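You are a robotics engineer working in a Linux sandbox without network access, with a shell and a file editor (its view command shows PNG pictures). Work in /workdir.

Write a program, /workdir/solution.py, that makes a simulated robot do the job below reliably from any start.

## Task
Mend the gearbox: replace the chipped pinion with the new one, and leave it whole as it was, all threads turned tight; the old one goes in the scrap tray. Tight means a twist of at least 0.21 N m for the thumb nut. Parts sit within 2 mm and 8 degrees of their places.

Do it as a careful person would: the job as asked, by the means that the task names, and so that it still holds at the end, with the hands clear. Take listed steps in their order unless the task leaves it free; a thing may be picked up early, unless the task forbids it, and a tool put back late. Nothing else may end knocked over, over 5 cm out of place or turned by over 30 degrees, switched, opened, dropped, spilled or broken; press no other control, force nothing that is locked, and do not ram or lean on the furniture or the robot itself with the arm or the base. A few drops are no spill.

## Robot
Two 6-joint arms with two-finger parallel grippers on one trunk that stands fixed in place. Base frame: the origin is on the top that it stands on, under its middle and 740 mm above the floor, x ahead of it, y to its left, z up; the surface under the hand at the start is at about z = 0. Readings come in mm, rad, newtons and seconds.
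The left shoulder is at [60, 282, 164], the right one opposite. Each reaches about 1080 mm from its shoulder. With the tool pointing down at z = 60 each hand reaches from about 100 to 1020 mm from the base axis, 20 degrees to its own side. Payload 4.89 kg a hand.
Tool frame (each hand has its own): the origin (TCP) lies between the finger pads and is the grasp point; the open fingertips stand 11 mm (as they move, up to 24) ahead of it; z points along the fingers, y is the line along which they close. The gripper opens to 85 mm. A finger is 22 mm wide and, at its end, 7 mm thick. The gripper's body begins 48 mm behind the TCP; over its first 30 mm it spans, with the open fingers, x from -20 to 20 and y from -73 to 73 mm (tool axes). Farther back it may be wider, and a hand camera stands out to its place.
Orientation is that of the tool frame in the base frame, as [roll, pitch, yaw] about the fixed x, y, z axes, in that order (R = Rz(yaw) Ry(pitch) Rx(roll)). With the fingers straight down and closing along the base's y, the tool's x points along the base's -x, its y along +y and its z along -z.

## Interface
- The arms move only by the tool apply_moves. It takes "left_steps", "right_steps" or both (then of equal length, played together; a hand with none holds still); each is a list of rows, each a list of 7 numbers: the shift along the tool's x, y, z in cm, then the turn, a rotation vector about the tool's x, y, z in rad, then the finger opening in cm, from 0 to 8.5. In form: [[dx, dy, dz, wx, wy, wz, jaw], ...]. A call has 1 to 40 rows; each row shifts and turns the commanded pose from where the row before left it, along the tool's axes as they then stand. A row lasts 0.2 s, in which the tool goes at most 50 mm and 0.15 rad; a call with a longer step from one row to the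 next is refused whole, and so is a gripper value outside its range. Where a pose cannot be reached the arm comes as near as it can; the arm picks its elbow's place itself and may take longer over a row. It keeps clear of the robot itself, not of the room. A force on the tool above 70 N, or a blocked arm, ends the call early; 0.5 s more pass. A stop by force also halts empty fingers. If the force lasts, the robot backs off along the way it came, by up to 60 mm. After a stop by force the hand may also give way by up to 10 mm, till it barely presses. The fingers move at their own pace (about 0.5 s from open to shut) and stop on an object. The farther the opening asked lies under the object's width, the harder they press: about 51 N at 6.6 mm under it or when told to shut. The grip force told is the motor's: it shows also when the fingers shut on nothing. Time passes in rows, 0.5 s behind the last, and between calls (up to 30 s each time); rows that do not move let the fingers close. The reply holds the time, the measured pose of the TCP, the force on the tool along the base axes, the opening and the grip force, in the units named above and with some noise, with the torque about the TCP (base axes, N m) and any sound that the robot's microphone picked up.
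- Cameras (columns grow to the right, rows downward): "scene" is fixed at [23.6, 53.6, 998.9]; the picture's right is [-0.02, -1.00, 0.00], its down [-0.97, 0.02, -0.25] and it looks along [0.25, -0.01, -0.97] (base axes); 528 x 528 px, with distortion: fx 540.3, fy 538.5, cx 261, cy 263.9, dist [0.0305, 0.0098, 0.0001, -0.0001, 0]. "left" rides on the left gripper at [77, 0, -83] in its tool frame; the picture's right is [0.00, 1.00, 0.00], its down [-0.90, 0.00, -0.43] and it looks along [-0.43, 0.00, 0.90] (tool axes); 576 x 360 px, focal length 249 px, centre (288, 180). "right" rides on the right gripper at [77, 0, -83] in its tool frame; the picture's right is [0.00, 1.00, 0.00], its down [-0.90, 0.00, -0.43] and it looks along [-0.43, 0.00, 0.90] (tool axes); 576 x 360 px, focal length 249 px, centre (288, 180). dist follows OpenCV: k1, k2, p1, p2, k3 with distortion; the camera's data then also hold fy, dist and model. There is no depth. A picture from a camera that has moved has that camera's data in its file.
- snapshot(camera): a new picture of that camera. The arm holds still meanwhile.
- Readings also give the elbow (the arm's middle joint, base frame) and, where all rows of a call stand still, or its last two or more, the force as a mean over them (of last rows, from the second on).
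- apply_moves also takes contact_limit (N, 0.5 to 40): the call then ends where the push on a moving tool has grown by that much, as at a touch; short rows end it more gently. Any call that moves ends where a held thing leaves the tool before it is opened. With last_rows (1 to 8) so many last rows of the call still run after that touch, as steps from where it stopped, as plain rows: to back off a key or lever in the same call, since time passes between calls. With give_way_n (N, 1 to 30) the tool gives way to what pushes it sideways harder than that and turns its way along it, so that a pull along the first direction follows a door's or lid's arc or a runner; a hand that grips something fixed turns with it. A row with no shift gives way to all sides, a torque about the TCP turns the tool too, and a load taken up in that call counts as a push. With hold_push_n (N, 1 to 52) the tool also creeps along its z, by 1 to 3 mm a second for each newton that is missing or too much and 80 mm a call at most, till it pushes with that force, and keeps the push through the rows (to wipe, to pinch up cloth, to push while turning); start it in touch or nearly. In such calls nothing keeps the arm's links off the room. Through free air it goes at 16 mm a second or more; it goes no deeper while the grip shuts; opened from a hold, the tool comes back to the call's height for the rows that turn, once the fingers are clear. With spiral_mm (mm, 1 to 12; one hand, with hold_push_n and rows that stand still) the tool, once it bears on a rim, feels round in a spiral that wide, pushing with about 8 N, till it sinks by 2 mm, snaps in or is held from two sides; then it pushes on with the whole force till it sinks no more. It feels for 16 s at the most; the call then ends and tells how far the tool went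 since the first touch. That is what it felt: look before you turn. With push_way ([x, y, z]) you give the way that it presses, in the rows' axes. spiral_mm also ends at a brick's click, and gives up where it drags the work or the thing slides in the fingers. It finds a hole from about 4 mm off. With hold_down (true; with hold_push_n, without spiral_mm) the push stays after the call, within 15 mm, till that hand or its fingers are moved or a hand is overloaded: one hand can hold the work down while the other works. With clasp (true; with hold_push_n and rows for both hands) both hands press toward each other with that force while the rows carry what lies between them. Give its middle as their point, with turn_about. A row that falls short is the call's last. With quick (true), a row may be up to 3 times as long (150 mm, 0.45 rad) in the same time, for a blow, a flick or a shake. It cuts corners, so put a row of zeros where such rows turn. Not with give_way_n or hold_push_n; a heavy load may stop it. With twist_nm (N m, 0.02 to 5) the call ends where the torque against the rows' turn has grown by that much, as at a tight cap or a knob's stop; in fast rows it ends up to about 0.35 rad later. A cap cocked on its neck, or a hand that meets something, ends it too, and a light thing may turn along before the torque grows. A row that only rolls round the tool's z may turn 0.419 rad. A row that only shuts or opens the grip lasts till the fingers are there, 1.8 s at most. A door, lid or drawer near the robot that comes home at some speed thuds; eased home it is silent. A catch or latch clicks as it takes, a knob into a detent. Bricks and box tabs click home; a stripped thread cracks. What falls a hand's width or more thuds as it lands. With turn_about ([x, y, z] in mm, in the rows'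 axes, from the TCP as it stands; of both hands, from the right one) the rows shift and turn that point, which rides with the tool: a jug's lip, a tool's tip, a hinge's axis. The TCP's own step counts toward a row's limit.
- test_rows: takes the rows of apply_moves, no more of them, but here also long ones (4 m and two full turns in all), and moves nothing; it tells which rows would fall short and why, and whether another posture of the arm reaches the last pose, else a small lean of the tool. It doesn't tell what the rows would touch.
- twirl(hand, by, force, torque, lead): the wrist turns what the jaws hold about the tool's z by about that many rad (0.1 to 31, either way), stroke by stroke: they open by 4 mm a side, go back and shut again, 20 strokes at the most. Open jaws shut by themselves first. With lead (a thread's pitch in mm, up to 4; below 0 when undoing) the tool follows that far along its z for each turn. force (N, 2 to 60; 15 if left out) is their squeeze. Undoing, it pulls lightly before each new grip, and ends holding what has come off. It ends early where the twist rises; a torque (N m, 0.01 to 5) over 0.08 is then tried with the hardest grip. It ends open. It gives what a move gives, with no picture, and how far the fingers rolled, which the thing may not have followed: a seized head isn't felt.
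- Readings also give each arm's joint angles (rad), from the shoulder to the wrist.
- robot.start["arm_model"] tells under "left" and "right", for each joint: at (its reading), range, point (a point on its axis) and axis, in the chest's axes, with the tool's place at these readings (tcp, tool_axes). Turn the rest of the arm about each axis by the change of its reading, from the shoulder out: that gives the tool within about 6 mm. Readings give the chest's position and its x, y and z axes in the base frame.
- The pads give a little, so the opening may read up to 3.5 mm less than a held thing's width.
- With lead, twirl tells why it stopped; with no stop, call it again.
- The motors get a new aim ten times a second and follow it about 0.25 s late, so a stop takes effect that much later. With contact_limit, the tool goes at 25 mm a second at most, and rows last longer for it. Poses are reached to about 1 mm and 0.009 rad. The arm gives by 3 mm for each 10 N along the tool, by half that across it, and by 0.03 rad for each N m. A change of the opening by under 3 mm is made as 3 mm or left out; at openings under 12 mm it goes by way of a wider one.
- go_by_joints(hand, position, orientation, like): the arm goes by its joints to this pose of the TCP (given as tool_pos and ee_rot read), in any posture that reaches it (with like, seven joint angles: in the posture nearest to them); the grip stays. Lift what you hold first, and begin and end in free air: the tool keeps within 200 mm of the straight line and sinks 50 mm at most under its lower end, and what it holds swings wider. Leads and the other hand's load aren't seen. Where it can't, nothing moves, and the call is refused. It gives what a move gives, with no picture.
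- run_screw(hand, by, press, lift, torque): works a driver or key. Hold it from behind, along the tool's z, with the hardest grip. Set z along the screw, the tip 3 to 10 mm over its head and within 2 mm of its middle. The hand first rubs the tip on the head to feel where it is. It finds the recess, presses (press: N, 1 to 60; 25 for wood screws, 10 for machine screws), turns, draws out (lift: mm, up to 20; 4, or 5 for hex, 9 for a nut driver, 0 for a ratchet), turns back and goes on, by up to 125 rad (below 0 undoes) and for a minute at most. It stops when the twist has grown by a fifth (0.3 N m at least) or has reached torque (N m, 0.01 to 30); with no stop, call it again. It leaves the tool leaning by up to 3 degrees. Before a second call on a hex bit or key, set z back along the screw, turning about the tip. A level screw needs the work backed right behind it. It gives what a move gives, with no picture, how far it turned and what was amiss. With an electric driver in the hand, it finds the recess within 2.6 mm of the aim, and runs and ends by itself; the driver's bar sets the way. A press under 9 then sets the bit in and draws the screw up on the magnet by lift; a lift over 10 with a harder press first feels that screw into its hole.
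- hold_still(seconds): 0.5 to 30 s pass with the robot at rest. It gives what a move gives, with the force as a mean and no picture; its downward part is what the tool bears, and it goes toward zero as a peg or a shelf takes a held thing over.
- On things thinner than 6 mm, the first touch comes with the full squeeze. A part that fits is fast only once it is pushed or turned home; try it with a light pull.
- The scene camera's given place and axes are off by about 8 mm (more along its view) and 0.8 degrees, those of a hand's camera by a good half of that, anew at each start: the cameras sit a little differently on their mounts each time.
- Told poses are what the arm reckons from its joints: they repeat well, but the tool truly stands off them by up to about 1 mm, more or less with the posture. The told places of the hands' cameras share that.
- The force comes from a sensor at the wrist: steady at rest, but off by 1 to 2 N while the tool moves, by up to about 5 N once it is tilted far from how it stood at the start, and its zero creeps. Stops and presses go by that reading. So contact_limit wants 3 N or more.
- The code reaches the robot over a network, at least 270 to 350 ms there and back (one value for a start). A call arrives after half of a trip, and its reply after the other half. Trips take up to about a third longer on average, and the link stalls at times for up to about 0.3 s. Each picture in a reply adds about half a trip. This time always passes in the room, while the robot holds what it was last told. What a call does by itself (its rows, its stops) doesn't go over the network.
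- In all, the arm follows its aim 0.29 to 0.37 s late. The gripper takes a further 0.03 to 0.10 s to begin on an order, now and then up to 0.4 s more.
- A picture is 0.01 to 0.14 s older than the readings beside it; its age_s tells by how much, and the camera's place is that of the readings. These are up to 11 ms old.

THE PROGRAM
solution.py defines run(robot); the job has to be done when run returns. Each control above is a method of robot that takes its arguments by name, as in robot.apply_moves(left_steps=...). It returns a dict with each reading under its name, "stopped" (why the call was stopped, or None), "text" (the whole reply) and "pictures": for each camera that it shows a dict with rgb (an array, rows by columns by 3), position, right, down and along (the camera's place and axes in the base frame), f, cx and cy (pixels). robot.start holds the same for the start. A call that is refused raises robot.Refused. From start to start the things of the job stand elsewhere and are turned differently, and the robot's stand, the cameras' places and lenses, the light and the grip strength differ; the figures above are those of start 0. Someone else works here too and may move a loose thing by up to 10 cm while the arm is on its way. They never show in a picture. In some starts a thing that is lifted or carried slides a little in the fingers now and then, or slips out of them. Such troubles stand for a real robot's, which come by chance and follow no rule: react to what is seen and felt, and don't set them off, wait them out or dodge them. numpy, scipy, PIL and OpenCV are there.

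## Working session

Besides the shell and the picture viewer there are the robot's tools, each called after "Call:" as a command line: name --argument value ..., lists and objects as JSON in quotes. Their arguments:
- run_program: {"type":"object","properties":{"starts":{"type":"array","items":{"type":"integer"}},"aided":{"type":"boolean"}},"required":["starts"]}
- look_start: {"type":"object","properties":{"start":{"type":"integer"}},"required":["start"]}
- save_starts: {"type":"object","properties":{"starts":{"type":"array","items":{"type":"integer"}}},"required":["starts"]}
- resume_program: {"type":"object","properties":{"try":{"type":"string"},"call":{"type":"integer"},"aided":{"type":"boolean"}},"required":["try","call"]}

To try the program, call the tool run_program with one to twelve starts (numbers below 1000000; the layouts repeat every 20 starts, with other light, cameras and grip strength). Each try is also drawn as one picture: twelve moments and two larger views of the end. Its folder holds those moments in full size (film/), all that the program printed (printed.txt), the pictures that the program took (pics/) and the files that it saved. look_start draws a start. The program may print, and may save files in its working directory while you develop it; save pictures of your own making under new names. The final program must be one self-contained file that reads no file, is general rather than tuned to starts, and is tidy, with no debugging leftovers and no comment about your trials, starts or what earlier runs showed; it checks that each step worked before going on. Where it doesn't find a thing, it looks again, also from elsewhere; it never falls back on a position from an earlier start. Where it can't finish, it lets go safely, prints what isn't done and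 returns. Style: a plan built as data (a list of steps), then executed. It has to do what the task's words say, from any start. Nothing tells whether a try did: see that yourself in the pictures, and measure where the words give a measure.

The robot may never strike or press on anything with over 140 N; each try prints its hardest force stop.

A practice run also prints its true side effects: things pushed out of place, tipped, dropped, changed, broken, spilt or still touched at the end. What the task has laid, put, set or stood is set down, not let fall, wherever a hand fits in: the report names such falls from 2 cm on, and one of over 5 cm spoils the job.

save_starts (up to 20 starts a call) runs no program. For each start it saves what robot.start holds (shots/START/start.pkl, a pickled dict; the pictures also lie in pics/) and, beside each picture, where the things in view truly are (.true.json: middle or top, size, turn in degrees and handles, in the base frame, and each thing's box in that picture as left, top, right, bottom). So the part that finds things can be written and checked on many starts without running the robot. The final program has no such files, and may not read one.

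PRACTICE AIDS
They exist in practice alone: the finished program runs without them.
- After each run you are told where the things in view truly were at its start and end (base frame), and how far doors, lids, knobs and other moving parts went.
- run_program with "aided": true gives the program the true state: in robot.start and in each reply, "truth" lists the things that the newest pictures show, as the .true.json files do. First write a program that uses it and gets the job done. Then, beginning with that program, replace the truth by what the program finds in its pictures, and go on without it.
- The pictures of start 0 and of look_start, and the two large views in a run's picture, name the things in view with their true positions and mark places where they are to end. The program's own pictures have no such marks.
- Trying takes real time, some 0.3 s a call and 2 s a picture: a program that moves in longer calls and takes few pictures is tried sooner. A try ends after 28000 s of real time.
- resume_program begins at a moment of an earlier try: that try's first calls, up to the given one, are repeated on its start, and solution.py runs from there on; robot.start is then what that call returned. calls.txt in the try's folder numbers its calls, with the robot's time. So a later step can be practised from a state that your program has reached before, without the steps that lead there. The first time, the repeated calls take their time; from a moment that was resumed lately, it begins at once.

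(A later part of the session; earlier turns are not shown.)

```bash
cd /workdir/dev; cat src/30_vision.py src/40_arm.py src/50_bench.py
```

```text
# ---------------------------------------------------------------------------------------------------------------------
# Vision: shapes are fitted to the edges in the hand camera's pictures.

CHANNELS = {'yellow': (0.3, 0.7, -1.0), 'green': (-0.8, 1.0, -0.2), 'red': (1.0, -1.5, 0.5), 'blue': (-1.0, 0.0, 1.0),
            'brown': (1.0, 0.0, -1.0), 'cream': (1.0, 0.5, -0.8), 'light': (0.3, 0.4, 0.3), 'dark': (-0.3, -0.4, -0.3)}
HUES = {'red': 0, 'brown': 29, 'yellow': 46, 'green': 127}
ON_BENCH = (30, 30, 0, 0, 0, 30)
LEVEL = (30, 30, 10, 0, 0, 30)
ANY_WAY = (10, 10, 10, 15, 15, 30)
ON_AXIS = (0.15, 0.15, 10, 0, 0, 10)
IN_HAND = (0.1, 0.1, 8, 0, 3, 10)


@dataclass
class Lens:
    """What is learnt about the hand camera: its error on the mount and its colour cast."""
    mount: np.ndarray = field(default_factory=lambda: np.eye(4))
    balance: np.ndarray = field(default_factory=lambda: np.ones(3))


class View:
    def __init__(self, picture, tool, opening, lens):
        self.tool, self.opening, self.lens = tool, opening, lens
        self.told = pose(*picture['position'])
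        axes = np.transpose([picture['right'], picture['down'], picture['along']])
        self.told[:3, :3] = Rotation.from_matrix(axes).as_matrix()
        self.focal = np.array([picture['f'], picture.get('fy', picture['f'])])
        self.centre = np.array([picture['cx'], picture['cy']]) - 0.5
        rgb = np.asarray(picture['rgb'], np.float32)
        if picture.get('dist') is not None:
            matrix = np.vstack([np.c_[np.diag(self.focal), self.centre], [0, 0, 1]])
            rgb = cv2.undistort(rgb, matrix, np.array(picture['dist'], float))
        self.rgb = cv2.GaussianBlur(rgb, (0, 0), 0.7)
        self.channels = {}

    @property
    def camera(self):
        return self.told @ self.lens.mount

    def channel(self, name):
        if name not in self.channels:
            self.channels[name] = self.rgb @ (self.lens.balance * CHANNELS[name]).astype(np.float32)
        return self.channels[name]

    def likeness(self, name):
        """How much each pixel looks like that colour, whatever the light on it."""
        if name not in HUES:
            return np.log(np.maximum(self.channel(name), 0) + 10)
        along, across = np.moveaxis(self.rgb * self.lens.balance @ heading(np.array([0, 120, 240]) - HUES[name]), -1, 0)
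        return (np.maximum(along - 2 * np.abs(across), 0) / (self.channel('light') + 10)).astype(np.float32)

    def pixels(self, points, camera=None):
        local = apply(inverse(self.camera if camera is None else camera), points)
        return np.clip(local[..., :2] / np.maximum(local[..., 2:], 1), -4, 4) * self.focal + self.centre

    def sees(self, points):
        """Which points lie in the picture and not behind the fingers."""
        uv = self.pixels(points)
        seen = ((uv > 3) & (uv < np.array(self.rgb.shape[1::-1]) - 4)).all(-1)
        eye = apply(inverse(self.tool), self.camera[:3, 3])
        rays = apply(inverse(self.tool), points) - eye + 1e-9
        for low, high in hand_boxes(self.opening)[:-1]:
            first, second = (low - 0.7 - eye) / rays, (high + 0.7 - eye) / rays
            enter, leave = np.minimum(first, second).max(-1), np.maximum(first, second).min(-1)
            seen &= (enter > leave) | (enter > 1.03) | (leave < 0)
        return seen


def sample(image, uv):
    uv = uv.astype(np.float32)
    return cv2.remap(image, uv[..., 0], uv[..., 1], cv2.INTER_LINEAR, borderMode=cv2.BORDER_REPLICATE)


def edge_points(corners, uv):
    """Points on a convex outline that the picture shows at uv, with its outward normals there."""
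    sides = np.roll(uv, -1, 0) - uv
    normals = unit(sides[:, ::-1] * [1, -1])
    normals *= np.sign(((uv - uv.mean(0)) * normals).sum())
    points, side = along_outline(corners, np.linalg.norm(sides, axis=1), 3.0)
    return points, normals[side], (normals, (uv * normals).sum(1))


def expected_edges(shape, placed, view):
    """The shape's edges that this view should show: (points in the shape's frame, normals in the picture, channel)."""
    edges, hulls = [], []
    if shape.outlined:
        for solid in shape.solids:
            uv = view.pixels(apply(placed, solid))
            order = cv2.convexHull(uv.astype(np.float32), returnPoints=False).ravel()
            hulls.append(edge_points(solid[order], uv[order]))
        points, normals = (np.vstack([hull[k] for hull in hulls]) for k in (0, 1))
        uv, free = view.pixels(apply(placed, points)), np.ones(len(points), bool)
        for (_, _, (faces, offsets)), gap in itertools.product(hulls, (0.3, 2.0)):
            free &= ((uv + gap * normals) @ faces.T > offsets).any(1)
        foot = (np.arange(len(points)) < len(hulls[0][0])) & bool(shape.foot_channel)
        edges += [(points[own], normals[own], channel)
                  for own, channel in ((free & ~foot, shape.channel), (free & foot, shape.foot_channel))]
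    eye = apply(inverse(placed), view.camera[:3, 3])
    for rim in shape.rims:
        if unit(eye - [0, 0, rim.z])[2] * (1 if rim.z else -1) > 0.3:
            corners = at_height(rim.outline, rim.z)
            edges.append((*edge_points(corners, view.pixels(apply(placed, corners)))[:2], rim.channel))
    shown = [view.sees(apply(placed, points)) for points, _, _ in edges]
    return [(points[seen], normals[seen], channel) for (points, normals, channel), seen in zip(edges, shown) if seen.any()]


def match_edges(shape, placed, view, reach):
    """For each expected edge point: the point, the normal, the nearest true edge in the picture, and whether it is one."""
    matches = [(np.zeros((0, 3)), np.zeros((0, 2)), np.zeros((0, 2)), np.zeros(0, bool))]
    steps = np.arange(-reach - 1, reach + 1.1, 0.5)
    for points, normals, channel in expected_edges(shape, placed, view):
        uv = view.pixels(apply(placed, points))
        profile = sample(view.channel(channel), uv[:, None] + steps[:, None] * normals[:, None])
        fall = profile[:, :-2] - profile[:, 2:]
        before, middle, after = fall[:, :-2], fall[:, 1:-1], fall[:, 2:]
        peaks = np.where((middle >= before) & (middle >= after), np.maximum(middle, 0), 0)
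        best = np.arange(len(uv)), np.argmax(np.sqrt(peaks) * np.exp(-0.5 * (steps[2:-2] / reach) ** 2), 1)
        bend = np.minimum(before[best] - 2 * middle[best] + after[best], -1e-6)
        shift = steps[2:-2][best[1]] + 0.25 * np.clip((before[best] - after[best]) / bend, -1, 1)
        sharp = peaks[best] > max(2.5, 0.2 * np.median(peaks[best]))
        matches.append((points, normals, uv + shift[:, None] * normals, sharp))
    return [np.concatenate(column) for column in zip(*matches)]


def solve(misses, values, spreads, scale):
    """Robust Gauss-Newton steps on the values that have a spread; the spread draws each toward zero."""
    values, spreads = np.array(values, float), np.array(spreads, float)
    free = np.flatnonzero(spreads)
    for _ in range(3):
        miss = misses(values)
        slopes = np.transpose([(misses(values + 0.01 * np.eye(len(values))[k]) - miss) / 0.01 for k in free])
        weighted = slopes.T / (1 + (miss / scale) ** 2)
        pull = 1 / spreads[free] ** 2
        step = np.linalg.solve(weighted @ slopes + np.diag(pull), weighted @ miss + pull * values[free])
        values[free] -= step / max(1, np.abs(step).max() / 15)
    return values


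@dataclass
class Fit:
    placed: np.ndarray
    score: float


def agreement(shape, placed, views):
    """The share of the expected edge points that the pictures bear out."""
    hits = total = 0
    for view in views:
        points, _, found, sharp = match_edges(shape, placed, view, 2)
        hits += np.sum(sharp & (np.linalg.norm(view.pixels(apply(placed, points)) - found, axis=1) < 0.9))
        total += len(points)
    return hits / max(total, 25)


def fit(shape, guess, views, spreads=ON_BENCH, reaches=(8, 5, 3, 2, 2), pivot=None):
    """Shifts and turns the guess, in the pivot's frame and within the spreads, onto the edges in the pictures."""
    if pivot is None:
        pivot = pose(*apply(guess, shape.middle))
    values, relative = np.zeros(6), inverse(pivot) @ guess

    def moved(change):
        return pivot @ pose(*change) @ relative

    def misses(change):
        placed = moved(change)
        return np.concatenate([((view.pixels(apply(placed, points[sharp])) - found[sharp]) * normals[sharp]).sum(1)
                               for view, (points, normals, found, sharp) in zip(views, matches)])

    for reach in reaches:
        matches = [match_edges(shape, moved(values), view, reach) for view in views]
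        values = solve(misses, values, spreads, scale=reach / 4)
    return Fit(moved(values), agreement(shape, moved(values), views))


def calibrate(views, frame, members):
    """Finds the camera's error on its mount and the gearbox's frame together, from views at several yaws."""
    lens, values = views[0].lens, np.zeros(9)

    def placed(change):
        return frame @ pose(change[6], change[7], yaw=change[8])

    def misses(change):
        mount, box = pose(*change[:6]), placed(change)
        return np.concatenate([((view.pixels(apply(box @ seat, points[sharp]), view.told @ mount) - found[sharp])
                                * normals[sharp]).sum(1) for view, seat, (points, normals, found, sharp) in matches])

    for reach in (20, 14, 9, 5, 3, 2, 2):
        matches = [(view, seat, match_edges(shape, placed(values) @ seat, view, reach))
                   for view in views for shape, seat in members]
        values = solve(misses, values, (6, 6, 9, 1, 1, 1, 20, 20, 10), scale=reach / 4)
        lens.mount = pose(*values[:6])
    return placed(values)


def best_fit(shape, guess, views, spreads=ON_BENCH, reaches=(8, 5, 3, 2, 2)):
    """As fit, for any turn of a toothed or fluted thing; of equal turns it gives the one nearest to the guess."""
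    shares = (0, 0.25, -0.25, 0.5) if shape.round else (0,)
    best = max((fit(shape, guess @ pose(yaw=share * shape.period), views, spreads, reaches) for share in shares),
               key=lambda result: result.score)
    turned = yaw_of(inverse(guess) @ best.placed)
    return Fit(best.placed @ pose(yaw=wrap(turned, shape.period) - turned), best.score)


def first_good(results, merit, enough):
    """The first of the results that has merit enough, or else the best."""
    seen = []
    for result in results:
        seen.append(result)
        if merit(result) > enough:
            break
    return max(seen, key=merit)


def draw_solids(canvas, solids, to_pixels, value):
    for solid in solids:
        hull = cv2.convexHull(np.round(to_pixels(solid) * 8).astype(np.int32))
        cv2.fillConvexPoly(canvas, hull, value, shift=3)
    return canvas


def disc(radius):
    return cv2.getStructuringElement(cv2.MORPH_ELLIPSE, (2 * radius + 1, 2 * radius + 1))


def likely_places(shape, views, near, span, levels=(0,), count=5):
    """Where within the span a patch of the shape's colour and outline stands out from what is round it, best first."""
    cell, half = 2.5, int(shape.radius / 2.5) + 7
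    steps = np.arange(-span, span + 1, cell)
    yaws = [0.0] if shape.round else np.arange(0, min(shape.period, 180), min(10, 400 / shape.radius))
    best, where = np.zeros((len(steps),) * 2, np.float32), np.zeros((len(steps), len(steps), 2))
    for z in levels:
        grid = np.stack(np.broadcast_arrays(near[0] + steps, near[1] + steps[:, None], z + 0.6 * shape.height), -1)
        shown = [view.sees(grid).astype(np.float32) / len(views) for view in views]
        image = sum(sample(view.likeness(shape.channel), view.pixels(grid)) * seen for view, seen in zip(views, shown))
        for yaw in yaws:
            inside = draw_solids(np.zeros((2 * half + 1,) * 2, np.float32), shape.solids,
                                 lambda solid: apply(pose(yaw=yaw), solid)[:, :2] / cell + half, 1.0)
            around = cv2.dilate(inside, disc(6)) - cv2.dilate(inside, disc(2))
            (inner, within), (outer, beside) = ([cv2.filter2D(layer, -1, mask / mask.sum(), borderType=cv2.BORDER_CONSTANT)
                                                 for layer in (image, sum(shown))] for mask in (inside, around))
            contrast = (inner / (within + 0.01) - outer / (beside + 0.01)) * np.sqrt(np.maximum(within * beside, 0))
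            where[contrast > best] = z, yaw
            best = np.maximum(best, contrast)
    peaks = np.argwhere((best == cv2.dilate(best, disc(8))) & (best > max(0.08, 0.25 * best.max())))
    peaks = sorted(map(tuple, peaks), key=lambda peak: -best[peak])[:count]
    return [pose(near[0] + steps[column], near[1] + steps[row], where[row, column, 0], yaw=where[row, column, 1])
            for row, column in peaks]


def attitudes(shape):
    """Turns about the middle, spread over all the ways that the shape may lie."""
    if shape is TRAY:
        return [pose()]
    if shape is BRIDGE:
        return [pose(about_x=slope) @ pose(about_y=roll) for slope in (0, 12, -12, 24, -24) for roll in (0, 25, -25, 90)]
    rings = {0: 1, 25: 6, 50: 10, 90: 12, 133: 10, 155: 6, 180: 1}
    spins = (0, 30, 60, 90) if shape is SPIDER else (0,)
    return [pose(yaw=way) @ pose(about_y=tilt) @ pose(yaw=spin - way) for tilt, count in rings.items()
            for way in np.arange(count) * 360 / count for spin in spins]


def fits_any_way(shape, guess, views):
    """The best few fits near the guess, whichever way up the thing lies; teeth are left out at first."""
    middle = pose(z=0.6 * shape.height)
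    results = [Fit(guess @ middle @ turn @ inverse(middle), 0) for turn in attitudes(shape)]
    for reaches, kept in (((7, 4), 12), ((4, 3, 2), 6)):
        results = [fit(shape.blank or shape, result.placed, views, ANY_WAY, reaches) for result in results]
        results = sorted(results, key=lambda result: -result.score)[:kept]
    return [best_fit(shape, result.placed, views, ANY_WAY, (3, 2, 2)) for result in results]


def bare_bench(view):
    """The pixels that show grey, smooth and not paper-bright."""
    light = view.channel('light')
    colour = np.max([np.abs(view.channel(name)) for name in ('red', 'green', 'blue')], 0)
    slope = cv2.morphologyEx(cv2.GaussianBlur(np.log(light + 15), (0, 0), 0.8), cv2.MORPH_GRADIENT, disc(1))
    smooth = ((colour < 0.15 * light + 4) & (slope < 0.14)).astype(np.uint8)
    count, labels, stats, _ = cv2.connectedComponentsWithStats(smooth, connectivity=4)
    large = [k for k in range(1, count) if stats[k, cv2.CC_STAT_AREA] > 4000]
    level = np.median(light[smooth > 0])
    bare = np.isin(labels, [k for k in large if np.median(light[labels == k]) < 1.7 * level])
    return cv2.morphologyEx(bare.astype(np.uint8), cv2.MORPH_CLOSE, disc(2))


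def colour_balance(views):
    rgb = np.concatenate([view.rgb[:len(view.rgb) // 2:4, ::4].reshape(-1, 3) for view in views])
    cast = np.median(rgb / (rgb.mean(1, keepdims=True) + 1), 0)
    return cast.mean() / cast


def gearbox_in(view, near):
    """The gearbox's frame, roughly: where a knob stands midway between two nuts."""
    for knob in likely_places(KNOB, [view], near, 400, [KNOB_SEAT]):
        nuts = [nut[:2, 3] for nut in likely_places(NUT, [view], knob[:2, 3], 130, [NUT_SEAT])]
        for first, second in itertools.combinations(nuts, 2):
            (x, y), middle = first - second, (first + second) / 2
            if abs(np.hypot(x, y) - 2 * POST_DISTANCE) < 15 and np.linalg.norm(middle - knob[:2, 3]) < 15:
                return pose(*middle, yaw=wrap(np.degrees(np.arctan2(y, x)) - 90, 180))
    return None


# ---------------------------------------------------------------------------------------------------------------------
# Motion.

WRIST_RANGE, WRIST_CENTRE = 166.0, (0, 0, -242)
UPPER_ARM, FOREARM, WRIST_LINKS, SPAN = 425.0, 392.0, (127.0, 100.0), (160.0, 805.0)
LINK_RADIUS, FOREARM_END_RADIUS = 60.0, 100.0
UNDERSIDE = np.vstack([at_height(circle(np.sin(a), corners=1 + int(14 * np.sin(a))), -np.cos(a)) for a in np.radians([0, 20, 40, 65, 90])])
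GIVE = np.array([0.15, 0.15, 0.3])
STILL = None


class Trouble(Exception):
    """A step did not work out; it may be tried again."""


class Arm:
    def __init__(self, robot, hand):
        self.robot, self.hand = robot, hand
        self.sounds = []
        self.read(robot.start)
        self.jaw = min(self.opening, 85.0)
        model = robot.start['arm_model'][hand]
        joints = np.array(model['point']) + robot.start['chest position']
        self.shoulder, self.base = joints[0], joints[0, :2]
        x, y = joints[-1, :2] - self.base
        self.offset = np.hypot(x, y) * np.sin(model['at'][0] * model['axis'][0][2] - np.arctan2(y, x))

    def read(self, reply):
        def reading(name):
            return reply[f'{self.hand}_{name}']
        self.tool = pose(*reading('tool_pos'))
        self.tool[:3, :3] = Rotation.from_euler('xyz', reading('ee_rot')).as_matrix()
        self.force = np.array(reply.get(f'{self.hand}_mean force', reading('force')), float)
        self.opening, self.squeeze = reading('gripper_width'), reading('finger_force')
        self.stopped, self.text = reply.get('stopped') or '', reply['text']
        self.sounds += re.findall(r'heard: (.*)', self.text)
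        self.aim = pose(*(-self.force * GIVE if np.linalg.norm(self.force) > 3 else np.zeros(3))) @ self.tool

    def swing(self, tool):
        """How far the whole arm is swung about its base with the tool there."""
        x, y = apply(tool, WRIST_CENTRE)[:2] - self.base
        return np.degrees(np.arctan2(y, x) + np.arcsin(np.clip(self.offset / np.hypot(x, y), -1, 1)))

    def wrist(self, tool):
        """The last joint's angle with the tool there."""
        return wrap(yaw_of(tool @ DOWN) - self.swing(tool))

    def wrist_joints(self, tool):
        """Where the wrist's three joints are with the tool there, from the forearm on, and the elbow's axis."""
        third, across = apply(tool, WRIST_CENTRE), np.append(heading(self.swing(tool) + 90), 0)
        second = third + WRIST_LINKS[1] * unit(np.cross(across, tool[:3, 2]))
        return second + WRIST_LINKS[0] * across, second, third, across

    def suits(self, tool):
        """Whether the wrist and the elbow are within their ranges with the tool there."""
        span = np.linalg.norm(self.wrist_joints(tool)[0] - self.shoulder)
        return abs(self.wrist(tool)) < WRIST_RANGE and SPAN[0] < span < SPAN[1]

    def links(self, tool):
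        """Points on the underside of the wrist and the forearm with the tool there."""
        first, second, third, across = self.wrist_joints(tool)
        span = first - self.shoulder
        along = min(UPPER_ARM, (UPPER_ARM ** 2 - FOREARM ** 2 + span @ span) / (2 * np.linalg.norm(span)))
        elbow = self.shoulder + along * unit(span) + np.sqrt(UPPER_ARM ** 2 - along ** 2) * unit(np.cross(span, across))
        axis = np.vstack([np.linspace(third, second, 4), np.linspace(second, first, 5), np.linspace(first, elbow, 10)])
        return np.vstack([*(axis[:, None] + LINK_RADIUS * UNDERSIDE), first + FOREARM_END_RADIUS * UNDERSIDE])

    def between(self, start, goal, step, turn=7.5):
        """Poses on the straight way to the goal; the wrist keeps within its range."""
        def numbers(tool):
            yaw = self.wrist(tool) + self.swing(tool)
            lean = Rotation.from_matrix((pose(yaw=-yaw) @ tool @ DOWN)[:3, :3]).as_rotvec(degrees=True)
            return np.array([*tool[:3, 3], *lean[:2], yaw])
        first, change = numbers(start), numbers(goal) - numbers(start)
        count = int(np.ceil(max(np.linalg.norm(change[:3]) / step, np.linalg.norm(change[3:]) / turn, 1e-3)))
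        stops = [first + change * k / count for k in range(1, count + 1)]
        return [pose(x, y, z, yaw=yaw) @ pose(about_x=a, about_y=b) @ DOWN for x, y, z, a, b, yaw in stops]

    def round_base(self, line):
        """The poses, those between the ends moved out from the arm's base where they come near it."""
        offsets = np.array([tool[:2, 3] for tool in line]) - self.base
        radii = np.linalg.norm(offsets, axis=1)
        stretches = np.maximum(0, min(radii[0], radii[-1], 300) / radii - 1)
        return [pose(*offset * stretch) @ tool for tool, offset, stretch in zip(line, offsets, stretches)]

    def row(self, shift=(0, 0, 0), turn=(0, 0, 0)):
        return [*(float(v) / 10 for v in shift), *(float(v) for v in np.radians(turn)), float(self.jaw) / 10]

    def rows(self, waypoints, step, turn=7.5):
        rows, here = [], self.aim
        for goal in waypoints:
            for there in [here] if goal is STILL else self.between(here, goal, step, turn):
                change = inverse(here) @ there
                rows.append(self.row(change[:3, 3], Rotation.from_matrix(change[:3, :3]).as_rotvec(degrees=True)))
                here = there
        return rows

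    def call(self, control, **arguments):
        self.read(getattr(self.robot, control)(**arguments))

    def play(self, rows, **options):
        """Runs the rows; True if they ran to their end."""
        for first in range(0, len(rows), 40):
            self.call('apply_moves', **{f'{self.hand}_steps': rows[first:first + 40]}, **options)
            if self.stopped or 'out of reach' in self.text:
                return False
        return True

    def move(self, waypoints, step=40.0, **options):
        return self.play(self.rows(waypoints, step), **options)

    def reaches(self, waypoints):
        stops = [point for point in waypoints[::-3][::-1] if point is not STILL]
        rows = self.rows(stops, step=120.0, turn=45.0)[:40]
        return 'fall short' not in self.robot.test_rows(**{f'{self.hand}_steps': rows})['text']


# ---------------------------------------------------------------------------------------------------------------------
# A map of the bench: where it is bare, and how high things stand on it.

class Bench:
    CELL, CORNER, SIZE = 2.5, np.array([-100.0, -600.0]), (560, 380)
    TALLEST, STEEPEST = 280.0, 2.0

    def __init__(self):
        self.bare = np.zeros(self.SIZE, bool)
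        self.clutter = np.zeros(self.SIZE, np.float32)

    def cells(self, points):
        return (points[..., :2] - self.CORNER) / self.CELL

    def read(self, layer, points):
        column, row = np.moveaxis(np.round(self.cells(points)).astype(int), -1, 0)
        return layer[np.clip(row, 0, self.SIZE[0] - 1), np.clip(column, 0, self.SIZE[1] - 1)]

    def learn(self, views, known):
        """What is neither bare nor known counts as clutter that rises away from the robot, as the leaflet does."""
        rows, columns = np.indices(self.SIZE)
        ground = np.dstack([np.dstack([columns, rows]) * self.CELL + self.CORNER, np.zeros(self.SIZE)])
        bare, strange = np.zeros(self.SIZE, np.uint8), np.zeros(self.SIZE, np.uint8)
        for view in views:
            uv, seen = view.pixels(ground), view.sees(ground)
            explained = cv2.dilate(draw_solids(np.zeros(view.rgb.shape[:2], np.uint8), known, view.pixels, 1), disc(6))
            plain = sample(bare_bench(view), uv) > 0
            bare |= seen & plain
            strange |= seen & ~plain & (sample(explained, uv) == 0)
        own = draw_solids(np.zeros(self.SIZE, np.uint8), known, self.cells, 1)
        self.bare = cv2.morphologyEx(bare | own, cv2.MORPH_CLOSE, disc(2)) > 0
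        strange = cv2.morphologyEx(strange * ~self.bare, cv2.MORPH_OPEN, disc(3)) > 0
        depth = np.zeros(self.SIZE[0])
        for column in range(self.SIZE[1]):
            depth = (depth + self.CELL) * (strange[:, column] | (depth > 0) & ~self.bare[:, column])
            self.clutter[:, column] = np.minimum(self.STEEPEST * depth, self.TALLEST)

    def use_up(self, solids):
        self.bare &= draw_solids(np.zeros(self.SIZE, np.uint8), solids, self.cells, 1) == 0

    def heights(self, solids, margin=0.0):
        layer = np.zeros(self.SIZE, np.float32)
        for solid in sorted(solids, key=lambda solid: solid[:, 2].max()):
            draw_solids(layer, [solid], self.cells, float(solid[:, 2].max()))
        return cv2.dilate(np.maximum(layer, self.clutter), disc(int(margin / self.CELL)))

    def overlap(self, heights, points):
        """How far the points would have to rise to be above everything."""
        return np.max(self.read(heights, points) - points[:, 2])

    def distances(self, taken):
        return cv2.distanceTransform((~taken).astype(np.uint8), cv2.DIST_L2, 5) * self.CELL
```

```bash
cd /workdir/dev; sed -n 1,420p src/60_job.py
```

```text
# ---------------------------------------------------------------------------------------------------------------------
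# The job.

LOOKOUTS = [(400, 470, 320), (260, 130, 360), (230, -100, 280)]
MORE_LOOKOUTS = [(170, 30, 260, 0), (400, -200, 330, -40), (300, 300, 330, 40), (250, -150, 280, -90), (400, 560, 320, 90)]
AT_REST, OPEN_GROUND = (330, -160, 680), np.array([330.0, 60.0])
HOVER, CARRY_HEIGHT, STEEPEST_LEAN = 32.0, 38.0, 62.0
FINGER_ROOM, LEAST_FINGER_ROOM = 13.0, 8.0
CERTAIN, SURE, HIDDEN = 0.75, 0.6, 0.13
STROKE, STROKE_ROWS = 300.0, 13
PULL, TIGHT, SNAP_FORCE, HARDEST_PULL = 4.0, 0.4, 52.0, 50.0


@dataclass(eq=False)
class Part:
    name: str
    shape: Shape
    placed: np.ndarray
    seat: np.ndarray = None
    entry: float = 0.0
    seat_yaw: float = 0.0
    grasp: np.ndarray = None
    width: float = 0.0
    lost: bool = False
    tight: bool = False

    @property
    def on_axis(self):
        """Whether it sits on its shaft, pin or stud, home or not."""
        if self.lost or self.seat is None:
            return False
        off = inverse(self.seat) @ self.placed
        return (np.linalg.norm(off[:2, 3]) < 3.5 and tilt_of(off) < 12 and self.placed[2, 3] < self.entry + 3
                and (self.shape.round or abs(wrap(yaw_of(off), self.shape.period)) < 8))

    @property
    def home(self):
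        return self.on_axis and self.placed[2, 3] < self.seat[2, 3] + 2.5

    @property
    def stands(self):
        """Whether it stands on its foot on the bench."""
        return not self.lost and self.placed[2, 3] < 3 and tilt_of(self.placed) < 7

    @property
    def middle(self):
        return apply(self.placed, self.shape.middle)

    @property
    def solids(self):
        return [apply(self.placed, solid) for solid in self.shape.walls or self.shape.solids]


def lean_of(tool):
    return tilt_of(tool @ DOWN)


def by_yaw(tools, yaw):
    """The poses of the hand, each with how far it is turned from that yaw as its cost."""
    return [(abs(wrap(yaw_of(tool @ DOWN) - yaw)), tool) for tool in tools]


def best_rest(shape, grasp, hand):
    """How a thing that is held so is best left on a flat top, the nearer to upright the better: (cost, its pose)."""
    leans = np.arange(-STEEPEST_LEAN, STEEPEST_LEAN + 1)
    ups = np.array([np.sin(np.radians(leans)), 0 * leans, -np.cos(np.radians(leans))])
    tilts, stays = np.degrees(np.arccos(np.clip(grasp[:3, 2] @ ups, -1, 1))), np.array(shape.rests[1:])
    heights = -(apply(grasp, shape.corners) @ ups).min(0)
    falls = np.maximum(0, -(hand @ ups).min(0) - heights)
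    costs = np.where(tilts < shape.rests[0], tilts, (stays + 6 * np.abs(tilts[:, None] - stays)).min(1))
    costs += 10 * falls + 0.1 * np.abs(leans)
    best = np.argmin(costs)
    placed = pose(z=heights[best] + falls[best], about_y=leans[best]) @ DOWN @ grasp
    return costs[best], pose(yaw=-yaw_of(placed)) @ pose(*-apply(placed, shape.middle)[:2]) @ placed


def ways_to_right(shape, placed):
    """For each width at which a thing that lies so can be taken: (cost, pose of the hand), the cheapest first."""
    ways = {}
    for pinch, depth in ((pinch, depth) for pinch in shape.pinches for depth in pinch.depths):
        hand = hand_cloud(pinch.width)
        for hold in pinch.tools(depth):
            tool = placed @ hold
            if lean_of(tool) < STEEPEST_LEAN and abs(tool[2, 1]) < 0.45:
                cost = (3 * best_rest(shape, inverse(hold), hand)[0] + 0.3 * lean_of(tool) + 150 * abs(tool[2, 1])
                        + np.linalg.norm(apply(hold, [0, 0, fingertip(pinch.width) - 10]) - shape.middle) - 3 * depth)
                ways.setdefault(pinch.width, []).append((cost, tool))
    return [(width, sorted(options, key=lambda option: option[0])) for width, options in ways.items()]


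class Job:
    def __init__(self, robot):
        self.robot, self.arm, self.idle = robot, Arm(robot, 'left'), Arm(robot, 'right')
        self.lens, self.bench = Lens(), Bench()
        self.parts, self.fixed, self.overview, self.pins = {}, [], [], []
        self.frame = self.held = None

    # Looking.

    def look(self):
        picture = self.robot.snapshot(camera=self.arm.hand)['pictures'][self.arm.hand]
        return View(picture, self.arm.tool, self.arm.opening, self.lens)

    def look_from(self, tool):
        """A view from there, from higher up if something is in the way, or from as near as the arm comes."""
        self.arm.move(self.route(self.above_all(tool)))
        self.check_held()
        return self.look()

    def look_at(self, place, height, wrist):
        """A view of that place from above with the wrist so turned; from farther off where the hand does not reach."""
        away = unit(OPEN_GROUND - place[:2])
        for distance in (0, 50, 100, 170):
            x, y, z = *(place[:2] + distance * away), height + distance / 2
            tool = self.above_all(hand_at(x, y, z, self.arm.swing(hand_at(x, y, z)) + wrist))
            if self.arm.reaches(self.route(tool)):
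                return self.look_from(tool)
        return self.look()

    def overviews(self):
        """The wide views taken so far, and then new ones."""
        yield from self.overview[len(LOOKOUTS) - 1::-1]
        for place in MORE_LOOKOUTS:
            yield self.look_from(hand_at(*place))

    def could_be(self, part, placed):
        """Whether a thing seen there is not already accounted for as something else."""
        middle = apply(placed, part.shape.middle)
        twins = [other for other in self.parts.values() if other is not part and other.shape is part.shape]
        return (all(np.linalg.norm(twin.middle - middle) > 0.8 * part.shape.radius for twin in twins)
                and self.bench.read(self.bench.clutter, middle) < 30)

    def sight(self, part, view, span):
        """Looks in this view for the part standing where it was last seen, or else within the span; True if it is found."""
        def guesses():
            yield part.placed
            yield from likely_places(part.shape, [view], part.placed[:2, 3], span)

        def merit(result):
            return self.could_be(part, result.placed) * (result.score + HIDDEN * bool(self.held))
        best = first_good((best_fit(part.shape, guess, [view]) for guess in guesses()), merit, CERTAIN)
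        if merit(best) > SURE:
            part.placed = best.placed
        return merit(best) > SURE

    def examine(self, part, place):
        """Looks closely from three sides whether the part lies about there, whichever way up; True if it does."""
        shape, heights = part.shape, self.bench.heights(self.solids(without=part), margin=3)
        views = [self.look_at(place, 135 + 0.7 * shape.radius, wrist) for wrist in (-120, 0, 120)]
        ground = self.bench.read(heights, place + np.vstack([circle(40), circle(90), [(0, 0)]])).max()
        guesses = likely_places(shape, views, place, 60 + shape.radius, np.arange(0, min(ground, SHAFT_TOP) + 6, 10))

        def merit(result):
            lowest, support = shape.lowest(result.placed), self.bench.read(heights, apply(result.placed, shape.cloud)).max()
            afloat = max(0, -lowest - 1.5, lowest - support - 2)
            inside = np.linalg.norm((result.placed - self.frame)[:2, 3]) < 60
            return self.could_be(part, result.placed) * (result.score + HIDDEN * inside - 0.04 * afloat)

        def attempts():
            for guess, higher in itertools.product([guess for guess in guesses if self.could_be(part, guess)][:3], (0, 14, -14)):
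                if not higher or 0 < guess[2, 3] + higher < ground + 10:
                    yield max(fits_any_way(shape, raised(guess, higher), views), key=merit)
            yield best_fit(shape, part.placed if part.seat is None else part.seat, views, ON_AXIS)
        best = first_good(attempts(), merit, CERTAIN)
        if merit(best) <= SURE:
            return False
        part.placed, part.lost = best.placed, False
        if part.on_axis:
            self.measure_on_axis(part)
        elif part.stands:
            part.placed = best_fit(shape, pose(*best.placed[:2, 3], yaw=yaw_of(best.placed)), views).placed
        return True

    def suspects(self, part):
        """Places where the part may be: its last one, its seat, and any patch of its colour on the bench."""
        last = part.middle[:2]
        yield last
        views = itertools.chain((self.look_at(place, 260, wrist) for place in (last, self.frame[:2, 3]) for wrist in (-90, 90)),
                                (self.look_from(hand_at(*place)) for place in LOOKOUTS + MORE_LOOKOUTS))
        for view in views:
            guesses = likely_places(part.shape, [view], view.tool[:2, 3], 400, count=8)
            places = [guess[:2, 3] for guess in guesses if self.could_be(part, guess)]
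            yield from [place for place in places if place[0] > 30 and 130 < np.linalg.norm(place - self.arm.base) < 880][:2]
        yield self.frame[:2, 3]

    def search(self, part):
        part.lost, examined = True, []
        if not self.held:
            self.arm.jaw = 85.0
        for place in self.suspects(part):
            if all(np.linalg.norm(place - other) > 40 for other in examined):
                examined.append(place)
                if self.examine(part, place):
                    return
        raise Trouble(f'the {part.name} is not to be seen')

    def locate(self, part):
        """Looks for a standing part from where the hand is, then from elsewhere; True if it is where it was thought to be."""
        expected = part.placed
        if part.lost or not self.sight(part, self.look(), 130):
            self.search(part)
            return False
        points = [part.shape.middle] if part.shape.round else part.shape.cloud
        return np.linalg.norm(apply(part.placed, points) - apply(expected, points), axis=1).max() < 4

    def measure_on_axis(self, part):
        """Looks how high the part sits on its shaft, pin or stud; False if it is not seen there."""
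        view = self.look()
        spreads = LEVEL if part.shape is BRIDGE else ON_AXIS
        results = [best_fit(part.shape, raised(part.seat, height), [view], spreads)
                   for height in np.arange(0, part.entry - part.seat[2, 3] + 1, 6)]
        best = max(results, key=lambda result: result.score)
        if best.score > 0.4:
            part.placed = raised(best.placed, max(0, part.seat[2, 3] - best.placed[2, 3]))
        return best.score > 0.4

    def track_held(self, view):
        """Follows the held part where it has slid in the fingers."""
        part, tool = self.held, self.arm.tool
        expected, pads = tool @ part.grasp, tool @ pose(z=fingertip(self.arm.opening) - 8)
        guesses = [raised(expected, -slide) @ pose(yaw=turn) for slide in (0, 5, 10)
                   for turn in ((0, 7, -7) if part.shape is PINION else (0,))]
        best = max((fit(part.shape, guess, [view], IN_HAND, pivot=pads) for guess in guesses), key=lambda result: result.score)
        if best.score > max(0.4, agreement(part.shape, expected, [view]) + 0.12):
            part.grasp = inverse(tool) @ best.placed

    # Getting about.

    def solids(self, without=None):
        return self.fixed + [solid for part in self.parts.values() if part not in (self.held, without) for solid in part.solids]

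    def overlap(self, heights, tool, cloud):
        return self.bench.overlap(heights, np.vstack([apply(tool, cloud), self.arm.links(tool)]))

    def floors(self, tools):
        """For each pose of the hand, the height at which the arm and its load are well clear of all that is known."""
        cloud = hand_cloud(self.arm.jaw, self.arm.opening)
        if self.held:
            cloud = np.vstack([cloud, apply(self.held.grasp, self.held.shape.cloud)])
        heights = np.maximum(self.bench.heights(self.solids(), margin=12) + 11, CARRY_HEIGHT)
        return np.array([tool[2, 3] + self.overlap(heights, tool, cloud) for tool in tools])

    def above_all(self, tool):
        return raised(tool, max(0, self.floors([tool])[0] - tool[2, 3]))

    def route(self, goal):
        """Waypoints to the goal: straight up, over all that is known to stand in the way, and straight down."""
        line = self.arm.round_base([self.arm.aim, *self.arm.between(self.arm.aim, goal, step=15.0)])
        own, floors = np.array([tool[2, 3] for tool in line]), self.floors(line)
        floors[[0, -1]] = np.maximum(floors, own)[[0, -1]]
        if not self.bench.bare.any():
            floors = np.maximum(floors, min(own[-1], Bench.TALLEST + 40))
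        apart = np.abs(np.arange(len(line))[:, None] - np.arange(len(line)))
        levels = np.max(floors - 12.0 * np.maximum(apart - 1, 0), axis=1)
        way = [raised(tool, level - z) for tool, level, z in zip(line, levels, own)]
        rise = [way[0], STILL] if levels[0] > own[0] + 2 else []
        sink = [STILL, goal] if levels[-1] > own[-1] + 2 else [goal]
        return [*rise, *way[2:-1:2], way[-1], *sink]

    def check_held(self):
        part = self.held
        if part and ('left the tool' in self.arm.stopped or self.arm.opening < part.width - 7):
            self.held, part.placed, part.lost = None, pose(*self.arm.tool[:2, 3]), True
            raise Trouble(f'the {part.name} has slipped out of the fingers')

    def play(self, rows, **options):
        """Runs the rows; False if a touch or a twist that was asked for ended them."""
        whole = self.arm.play(rows, **options)
        self.check_held()
        if not whole and not (options and 'asked' in self.arm.stopped):
            raise Trouble(self.arm.stopped or 'the hand does not reach there')
        return whole

    def move(self, waypoints, step=40.0, **options):
        return self.play(self.arm.rows(waypoints, step), **options)

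    def set_jaw(self, opening):
        """The row that takes the fingers to this opening."""
        self.arm.jaw = opening
        return [self.arm.row()]

    def best_tool(self, options, width, without, room=FINGER_ROOM, dearest=1000):
        """Of these (cost, pose of the hand) the cheapest pose that is in reach and clear of the things about, or None."""
        cloud = hand_cloud(width, width + room)
        layers = [self.bench.heights(self.solids(without), margin) for margin in (0, 5, 12)]

        def full_cost(cost, tool):
            points = np.vstack([apply(tool, cloud), apply(tool @ pose(z=-HOVER / 2), cloud), self.arm.links(tool)])
            return cost + np.dot([self.bench.overlap(layer, points) > 0.5 for layer in layers], (1000, 150, 50))
        options = [(full_cost(cost, tool), tool) for cost, tool in options if self.arm.suits(tool)]
        tools = [tool for cost, tool in sorted(options, key=lambda option: option[0]) if cost < dearest]
        return next((tool for tool in tools[:20] + tools[20:300:10] if self.arm.reaches(self.route(tool))), None)

    # Picking up and putting down.

    def approach(self, part, yaw):
        """Brings the open fingers over the part, which is first sought or stood up if need be; gives the pose to grip it in."""
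        grip = part.shape.grip
        for _ in range(8):
            if part.lost:
                self.search(part)
            self.arm.jaw, expected = grip.width + FINGER_ROOM, part.placed
            if part.on_axis:
                tool = expected @ hand_at(0, 0, grip.height, yaw - yaw_of(expected))
                self.move(self.route(raised(tool, HOVER / 2)))
                return tool
            tools = [expected @ hand_at(0, 0, grip.height, turn) for turn in grip.yaws] if part.stands else []
            as_before = 0.0 if part.grasp is None else yaw_of(expected @ inverse(part.grasp) @ DOWN)
            tool = self.best_tool(by_yaw(tools, as_before), grip.width, part)
            if tool is None:
                self.stand_up(part)
                continue
            self.move(self.route(raised(tool, HOVER)))
            if self.locate(part):
                return (pose(*(part.placed - expected)[:3, 3]) if part.shape.round else part.placed @ inverse(expected)) @ tool
        raise Trouble(f'the {part.name} does not stand ready')

    def seize(self, part, tool, width):
        """Feels the open fingers down beside the part and shuts them."""
        self.move([tool @ pose(z=-HOVER / 2), STILL, tool], step=4.0, contact_limit=5)
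        down = np.linalg.norm((self.arm.tool - tool)[:3, 3]) < 3.5
        if down:
            self.play(self.set_jaw(0.0))
        if not down or abs(self.arm.opening + 1 - width) > 4:
            part.lost = True
            raise Trouble(f'the fingers have not got the {part.name}')
        self.held, part.grasp, part.width = part, inverse(self.arm.tool) @ part.placed, width

    def pick(self, part, yaw=None):
        self.seize(part, self.approach(part, part.seat_yaw if yaw is None else yaw), part.shape.grip.width)
        seen = fit(part.shape, part.placed, [self.look()], reaches=(4, 3, 2, 2))
        if seen.score > SURE and np.linalg.norm((seen.placed - part.placed)[:2, 3]) < (1.5 if part.on_axis else 6):
            part.placed, part.grasp = seen.placed, inverse(self.arm.tool) @ seen.placed

    def stand_up(self, part):
        """Takes the part as it lies and leaves it on the free bench, turned as far toward upright as the hand can."""
        part.lost = True
        for width, options in ways_to_right(part.shape, part.placed):
            tool = self.best_tool(options, width, part, LEAST_FINGER_ROOM)
            if tool is not None:
                self.arm.jaw = width + LEAST_FINGER_ROOM
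                self.move(self.route(raised(tool @ pose(z=-HOVER / 2), HOVER / 2)))
                self.seize(part, tool, width)
                return self.park()
        if self.is_buried(part):
            raise Trouble(f'the {part.name} has fallen into the gearbox')
        self.drag_clear(part)

    def is_buried(self, part):
        """Whether the part is lost in the gearbox while that is not yet open."""
        return (part.lost and part.shape.round and self.parts['spider'].on_axis
                and np.linalg.norm(part.middle[:2] - self.frame[:2, 3]) < 100)

    def drag_clear(self, part):
        """Presses the shut fingers on a part that they do not get round, and draws it toward open ground."""
        corners = apply(part.placed, part.shape.corners)
        top = corners[corners[:, 2] > corners[:, 2].max() - 1.5].mean(0)
        room = self.bench.distances(self.bench.heights(self.solids(without=part)) > corners[:, 2].min() + 5)
        ways = heading(np.arange(0, 360, 15))
        gaps = sum(np.minimum(self.bench.read(room, part.middle[:2] + step * ways), 60 + part.shape.radius) for step in (10, 25))
        way = np.append(ways[np.argmax(gaps + 5 * ways @ unit(OPEN_GROUND - top[:2]))], 0)
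        options = [(abs(lean), pose(*top, yaw=yaw) @ pose(about_y=lean) @ hand_at(0, 0, fingertip(0)))
                   for yaw in range(0, 360, 15) for lean in (0, 15, -15, 30, -30)]
        tool = self.best_tool(options, 0.0, part, room=0.0)
        if tool is None:
            raise Trouble(f'the hand does not get at the {part.name}')
        self.arm.jaw = 0.0
        self.move(self.route(raised(tool, HOVER / 2)))
        self.move([raised(tool, 8), STILL, raised(tool, -4)], step=3.0, contact_limit=4)
        down = [float(share) for share in -tool[2, :3]]
        self.play([self.arm.row()] * 4 + [self.arm.row(2 * way @ tool[:3, :3])] * 12, hold_push_n=7, push_way=down)
        self.move([raised(self.arm.tool, HOVER)], step=10.0)

    def lift(self):
        """Draws the held part straight up, till it is clear of its shaft, pin or stud and nothing holds it back."""
        part = self.held
        if part.seat is None or np.linalg.norm((self.arm.tool @ part.grasp - part.seat)[:2, 3]) > 6:
            return
        self.move([raised(self.arm.aim, max(0, part.entry + 11 - (self.arm.tool @ part.grasp)[2, 3]))], step=15.0)
        while self.arm.force[2] < -7:
            if self.arm.force[2] < -HARDEST_PULL:
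                raise Trouble(f'the {part.name} is stuck')
            self.move([raised(self.arm.aim, 3)])

    def release(self):
        part, self.held = self.held, None
        part.placed = self.arm.tool @ part.grasp
        rows = self.set_jaw(part.width + FINGER_ROOM)
        self.play(rows + self.arm.rows([self.arm.tool, raised(self.arm.tool, HOVER)], step=12.0))

    def set_down(self, placed):
        """Lowers the held part, from above that place, till it stands."""
        part = self.held
        self.track_held(self.look())
        tool = placed @ inverse(part.grasp)
        above = raised(tool, self.arm.aim[2, 3] - tool[2, 3])
        rows = self.arm.rows([above, raised(tool, 6)], step=5.0) + [self.arm.row(tool[2, :3] * -2.0)] * 7
        self.play(rows, contact_limit=3)
        if (self.arm.tool @ part.grasp)[2, 3] > placed[2, 3] + 10:
            raise Trouble(f'something is in the way under the {part.name}')
        self.release()
        part.placed = pose(*part.middle[:2], placed[2, 3], yaw=yaw_of(part.placed))

    def free_places(self, part):
        """Places all over the bare bench for the part, best first: near, in easy reach, and with room for the hand all round."""
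        bench = self.bench
        room = bench.distances(~bench.bare | (bench.heights(self.solids(without=part)) > 0))
        from_tall = bench.distances(bench.clutter > 40)
        spots = np.stack(np.meshgrid(np.arange(100, 620, 15.0), np.arange(-300, 700, 15.0)), -1).reshape(-1, 2)
        reach = np.linalg.norm(spots - self.arm.base, axis=1)
        from_robot = np.minimum(np.linalg.norm(spots, axis=1), np.linalg.norm(spots - self.idle.base, axis=1) - 100)
        common = (np.linalg.norm(spots - part.placed[:2, 3], axis=1) + 12 * np.maximum(0, 330 - reach)
                  + 3 * np.maximum(0, reach - 620) + 6 * np.maximum(0, 240 - from_robot)
                  + 3 * np.maximum(0, 130 - bench.read(from_tall, spots)))
        options = []
        for turn in (0, 45, -45, 90, -90) if part.shape is BRIDGE else (0,):
            turned = pose(yaw=yaw_of(part.placed) + turn)
            gap = bench.read(room, spots[:, None] + apply(turned, part.shape.cloud)[:, :2]).min(1)
            costs = common + 12 * np.maximum(0, 55 - gap) + abs(turn) / 2 + 1e4 * (gap <= 12)
```

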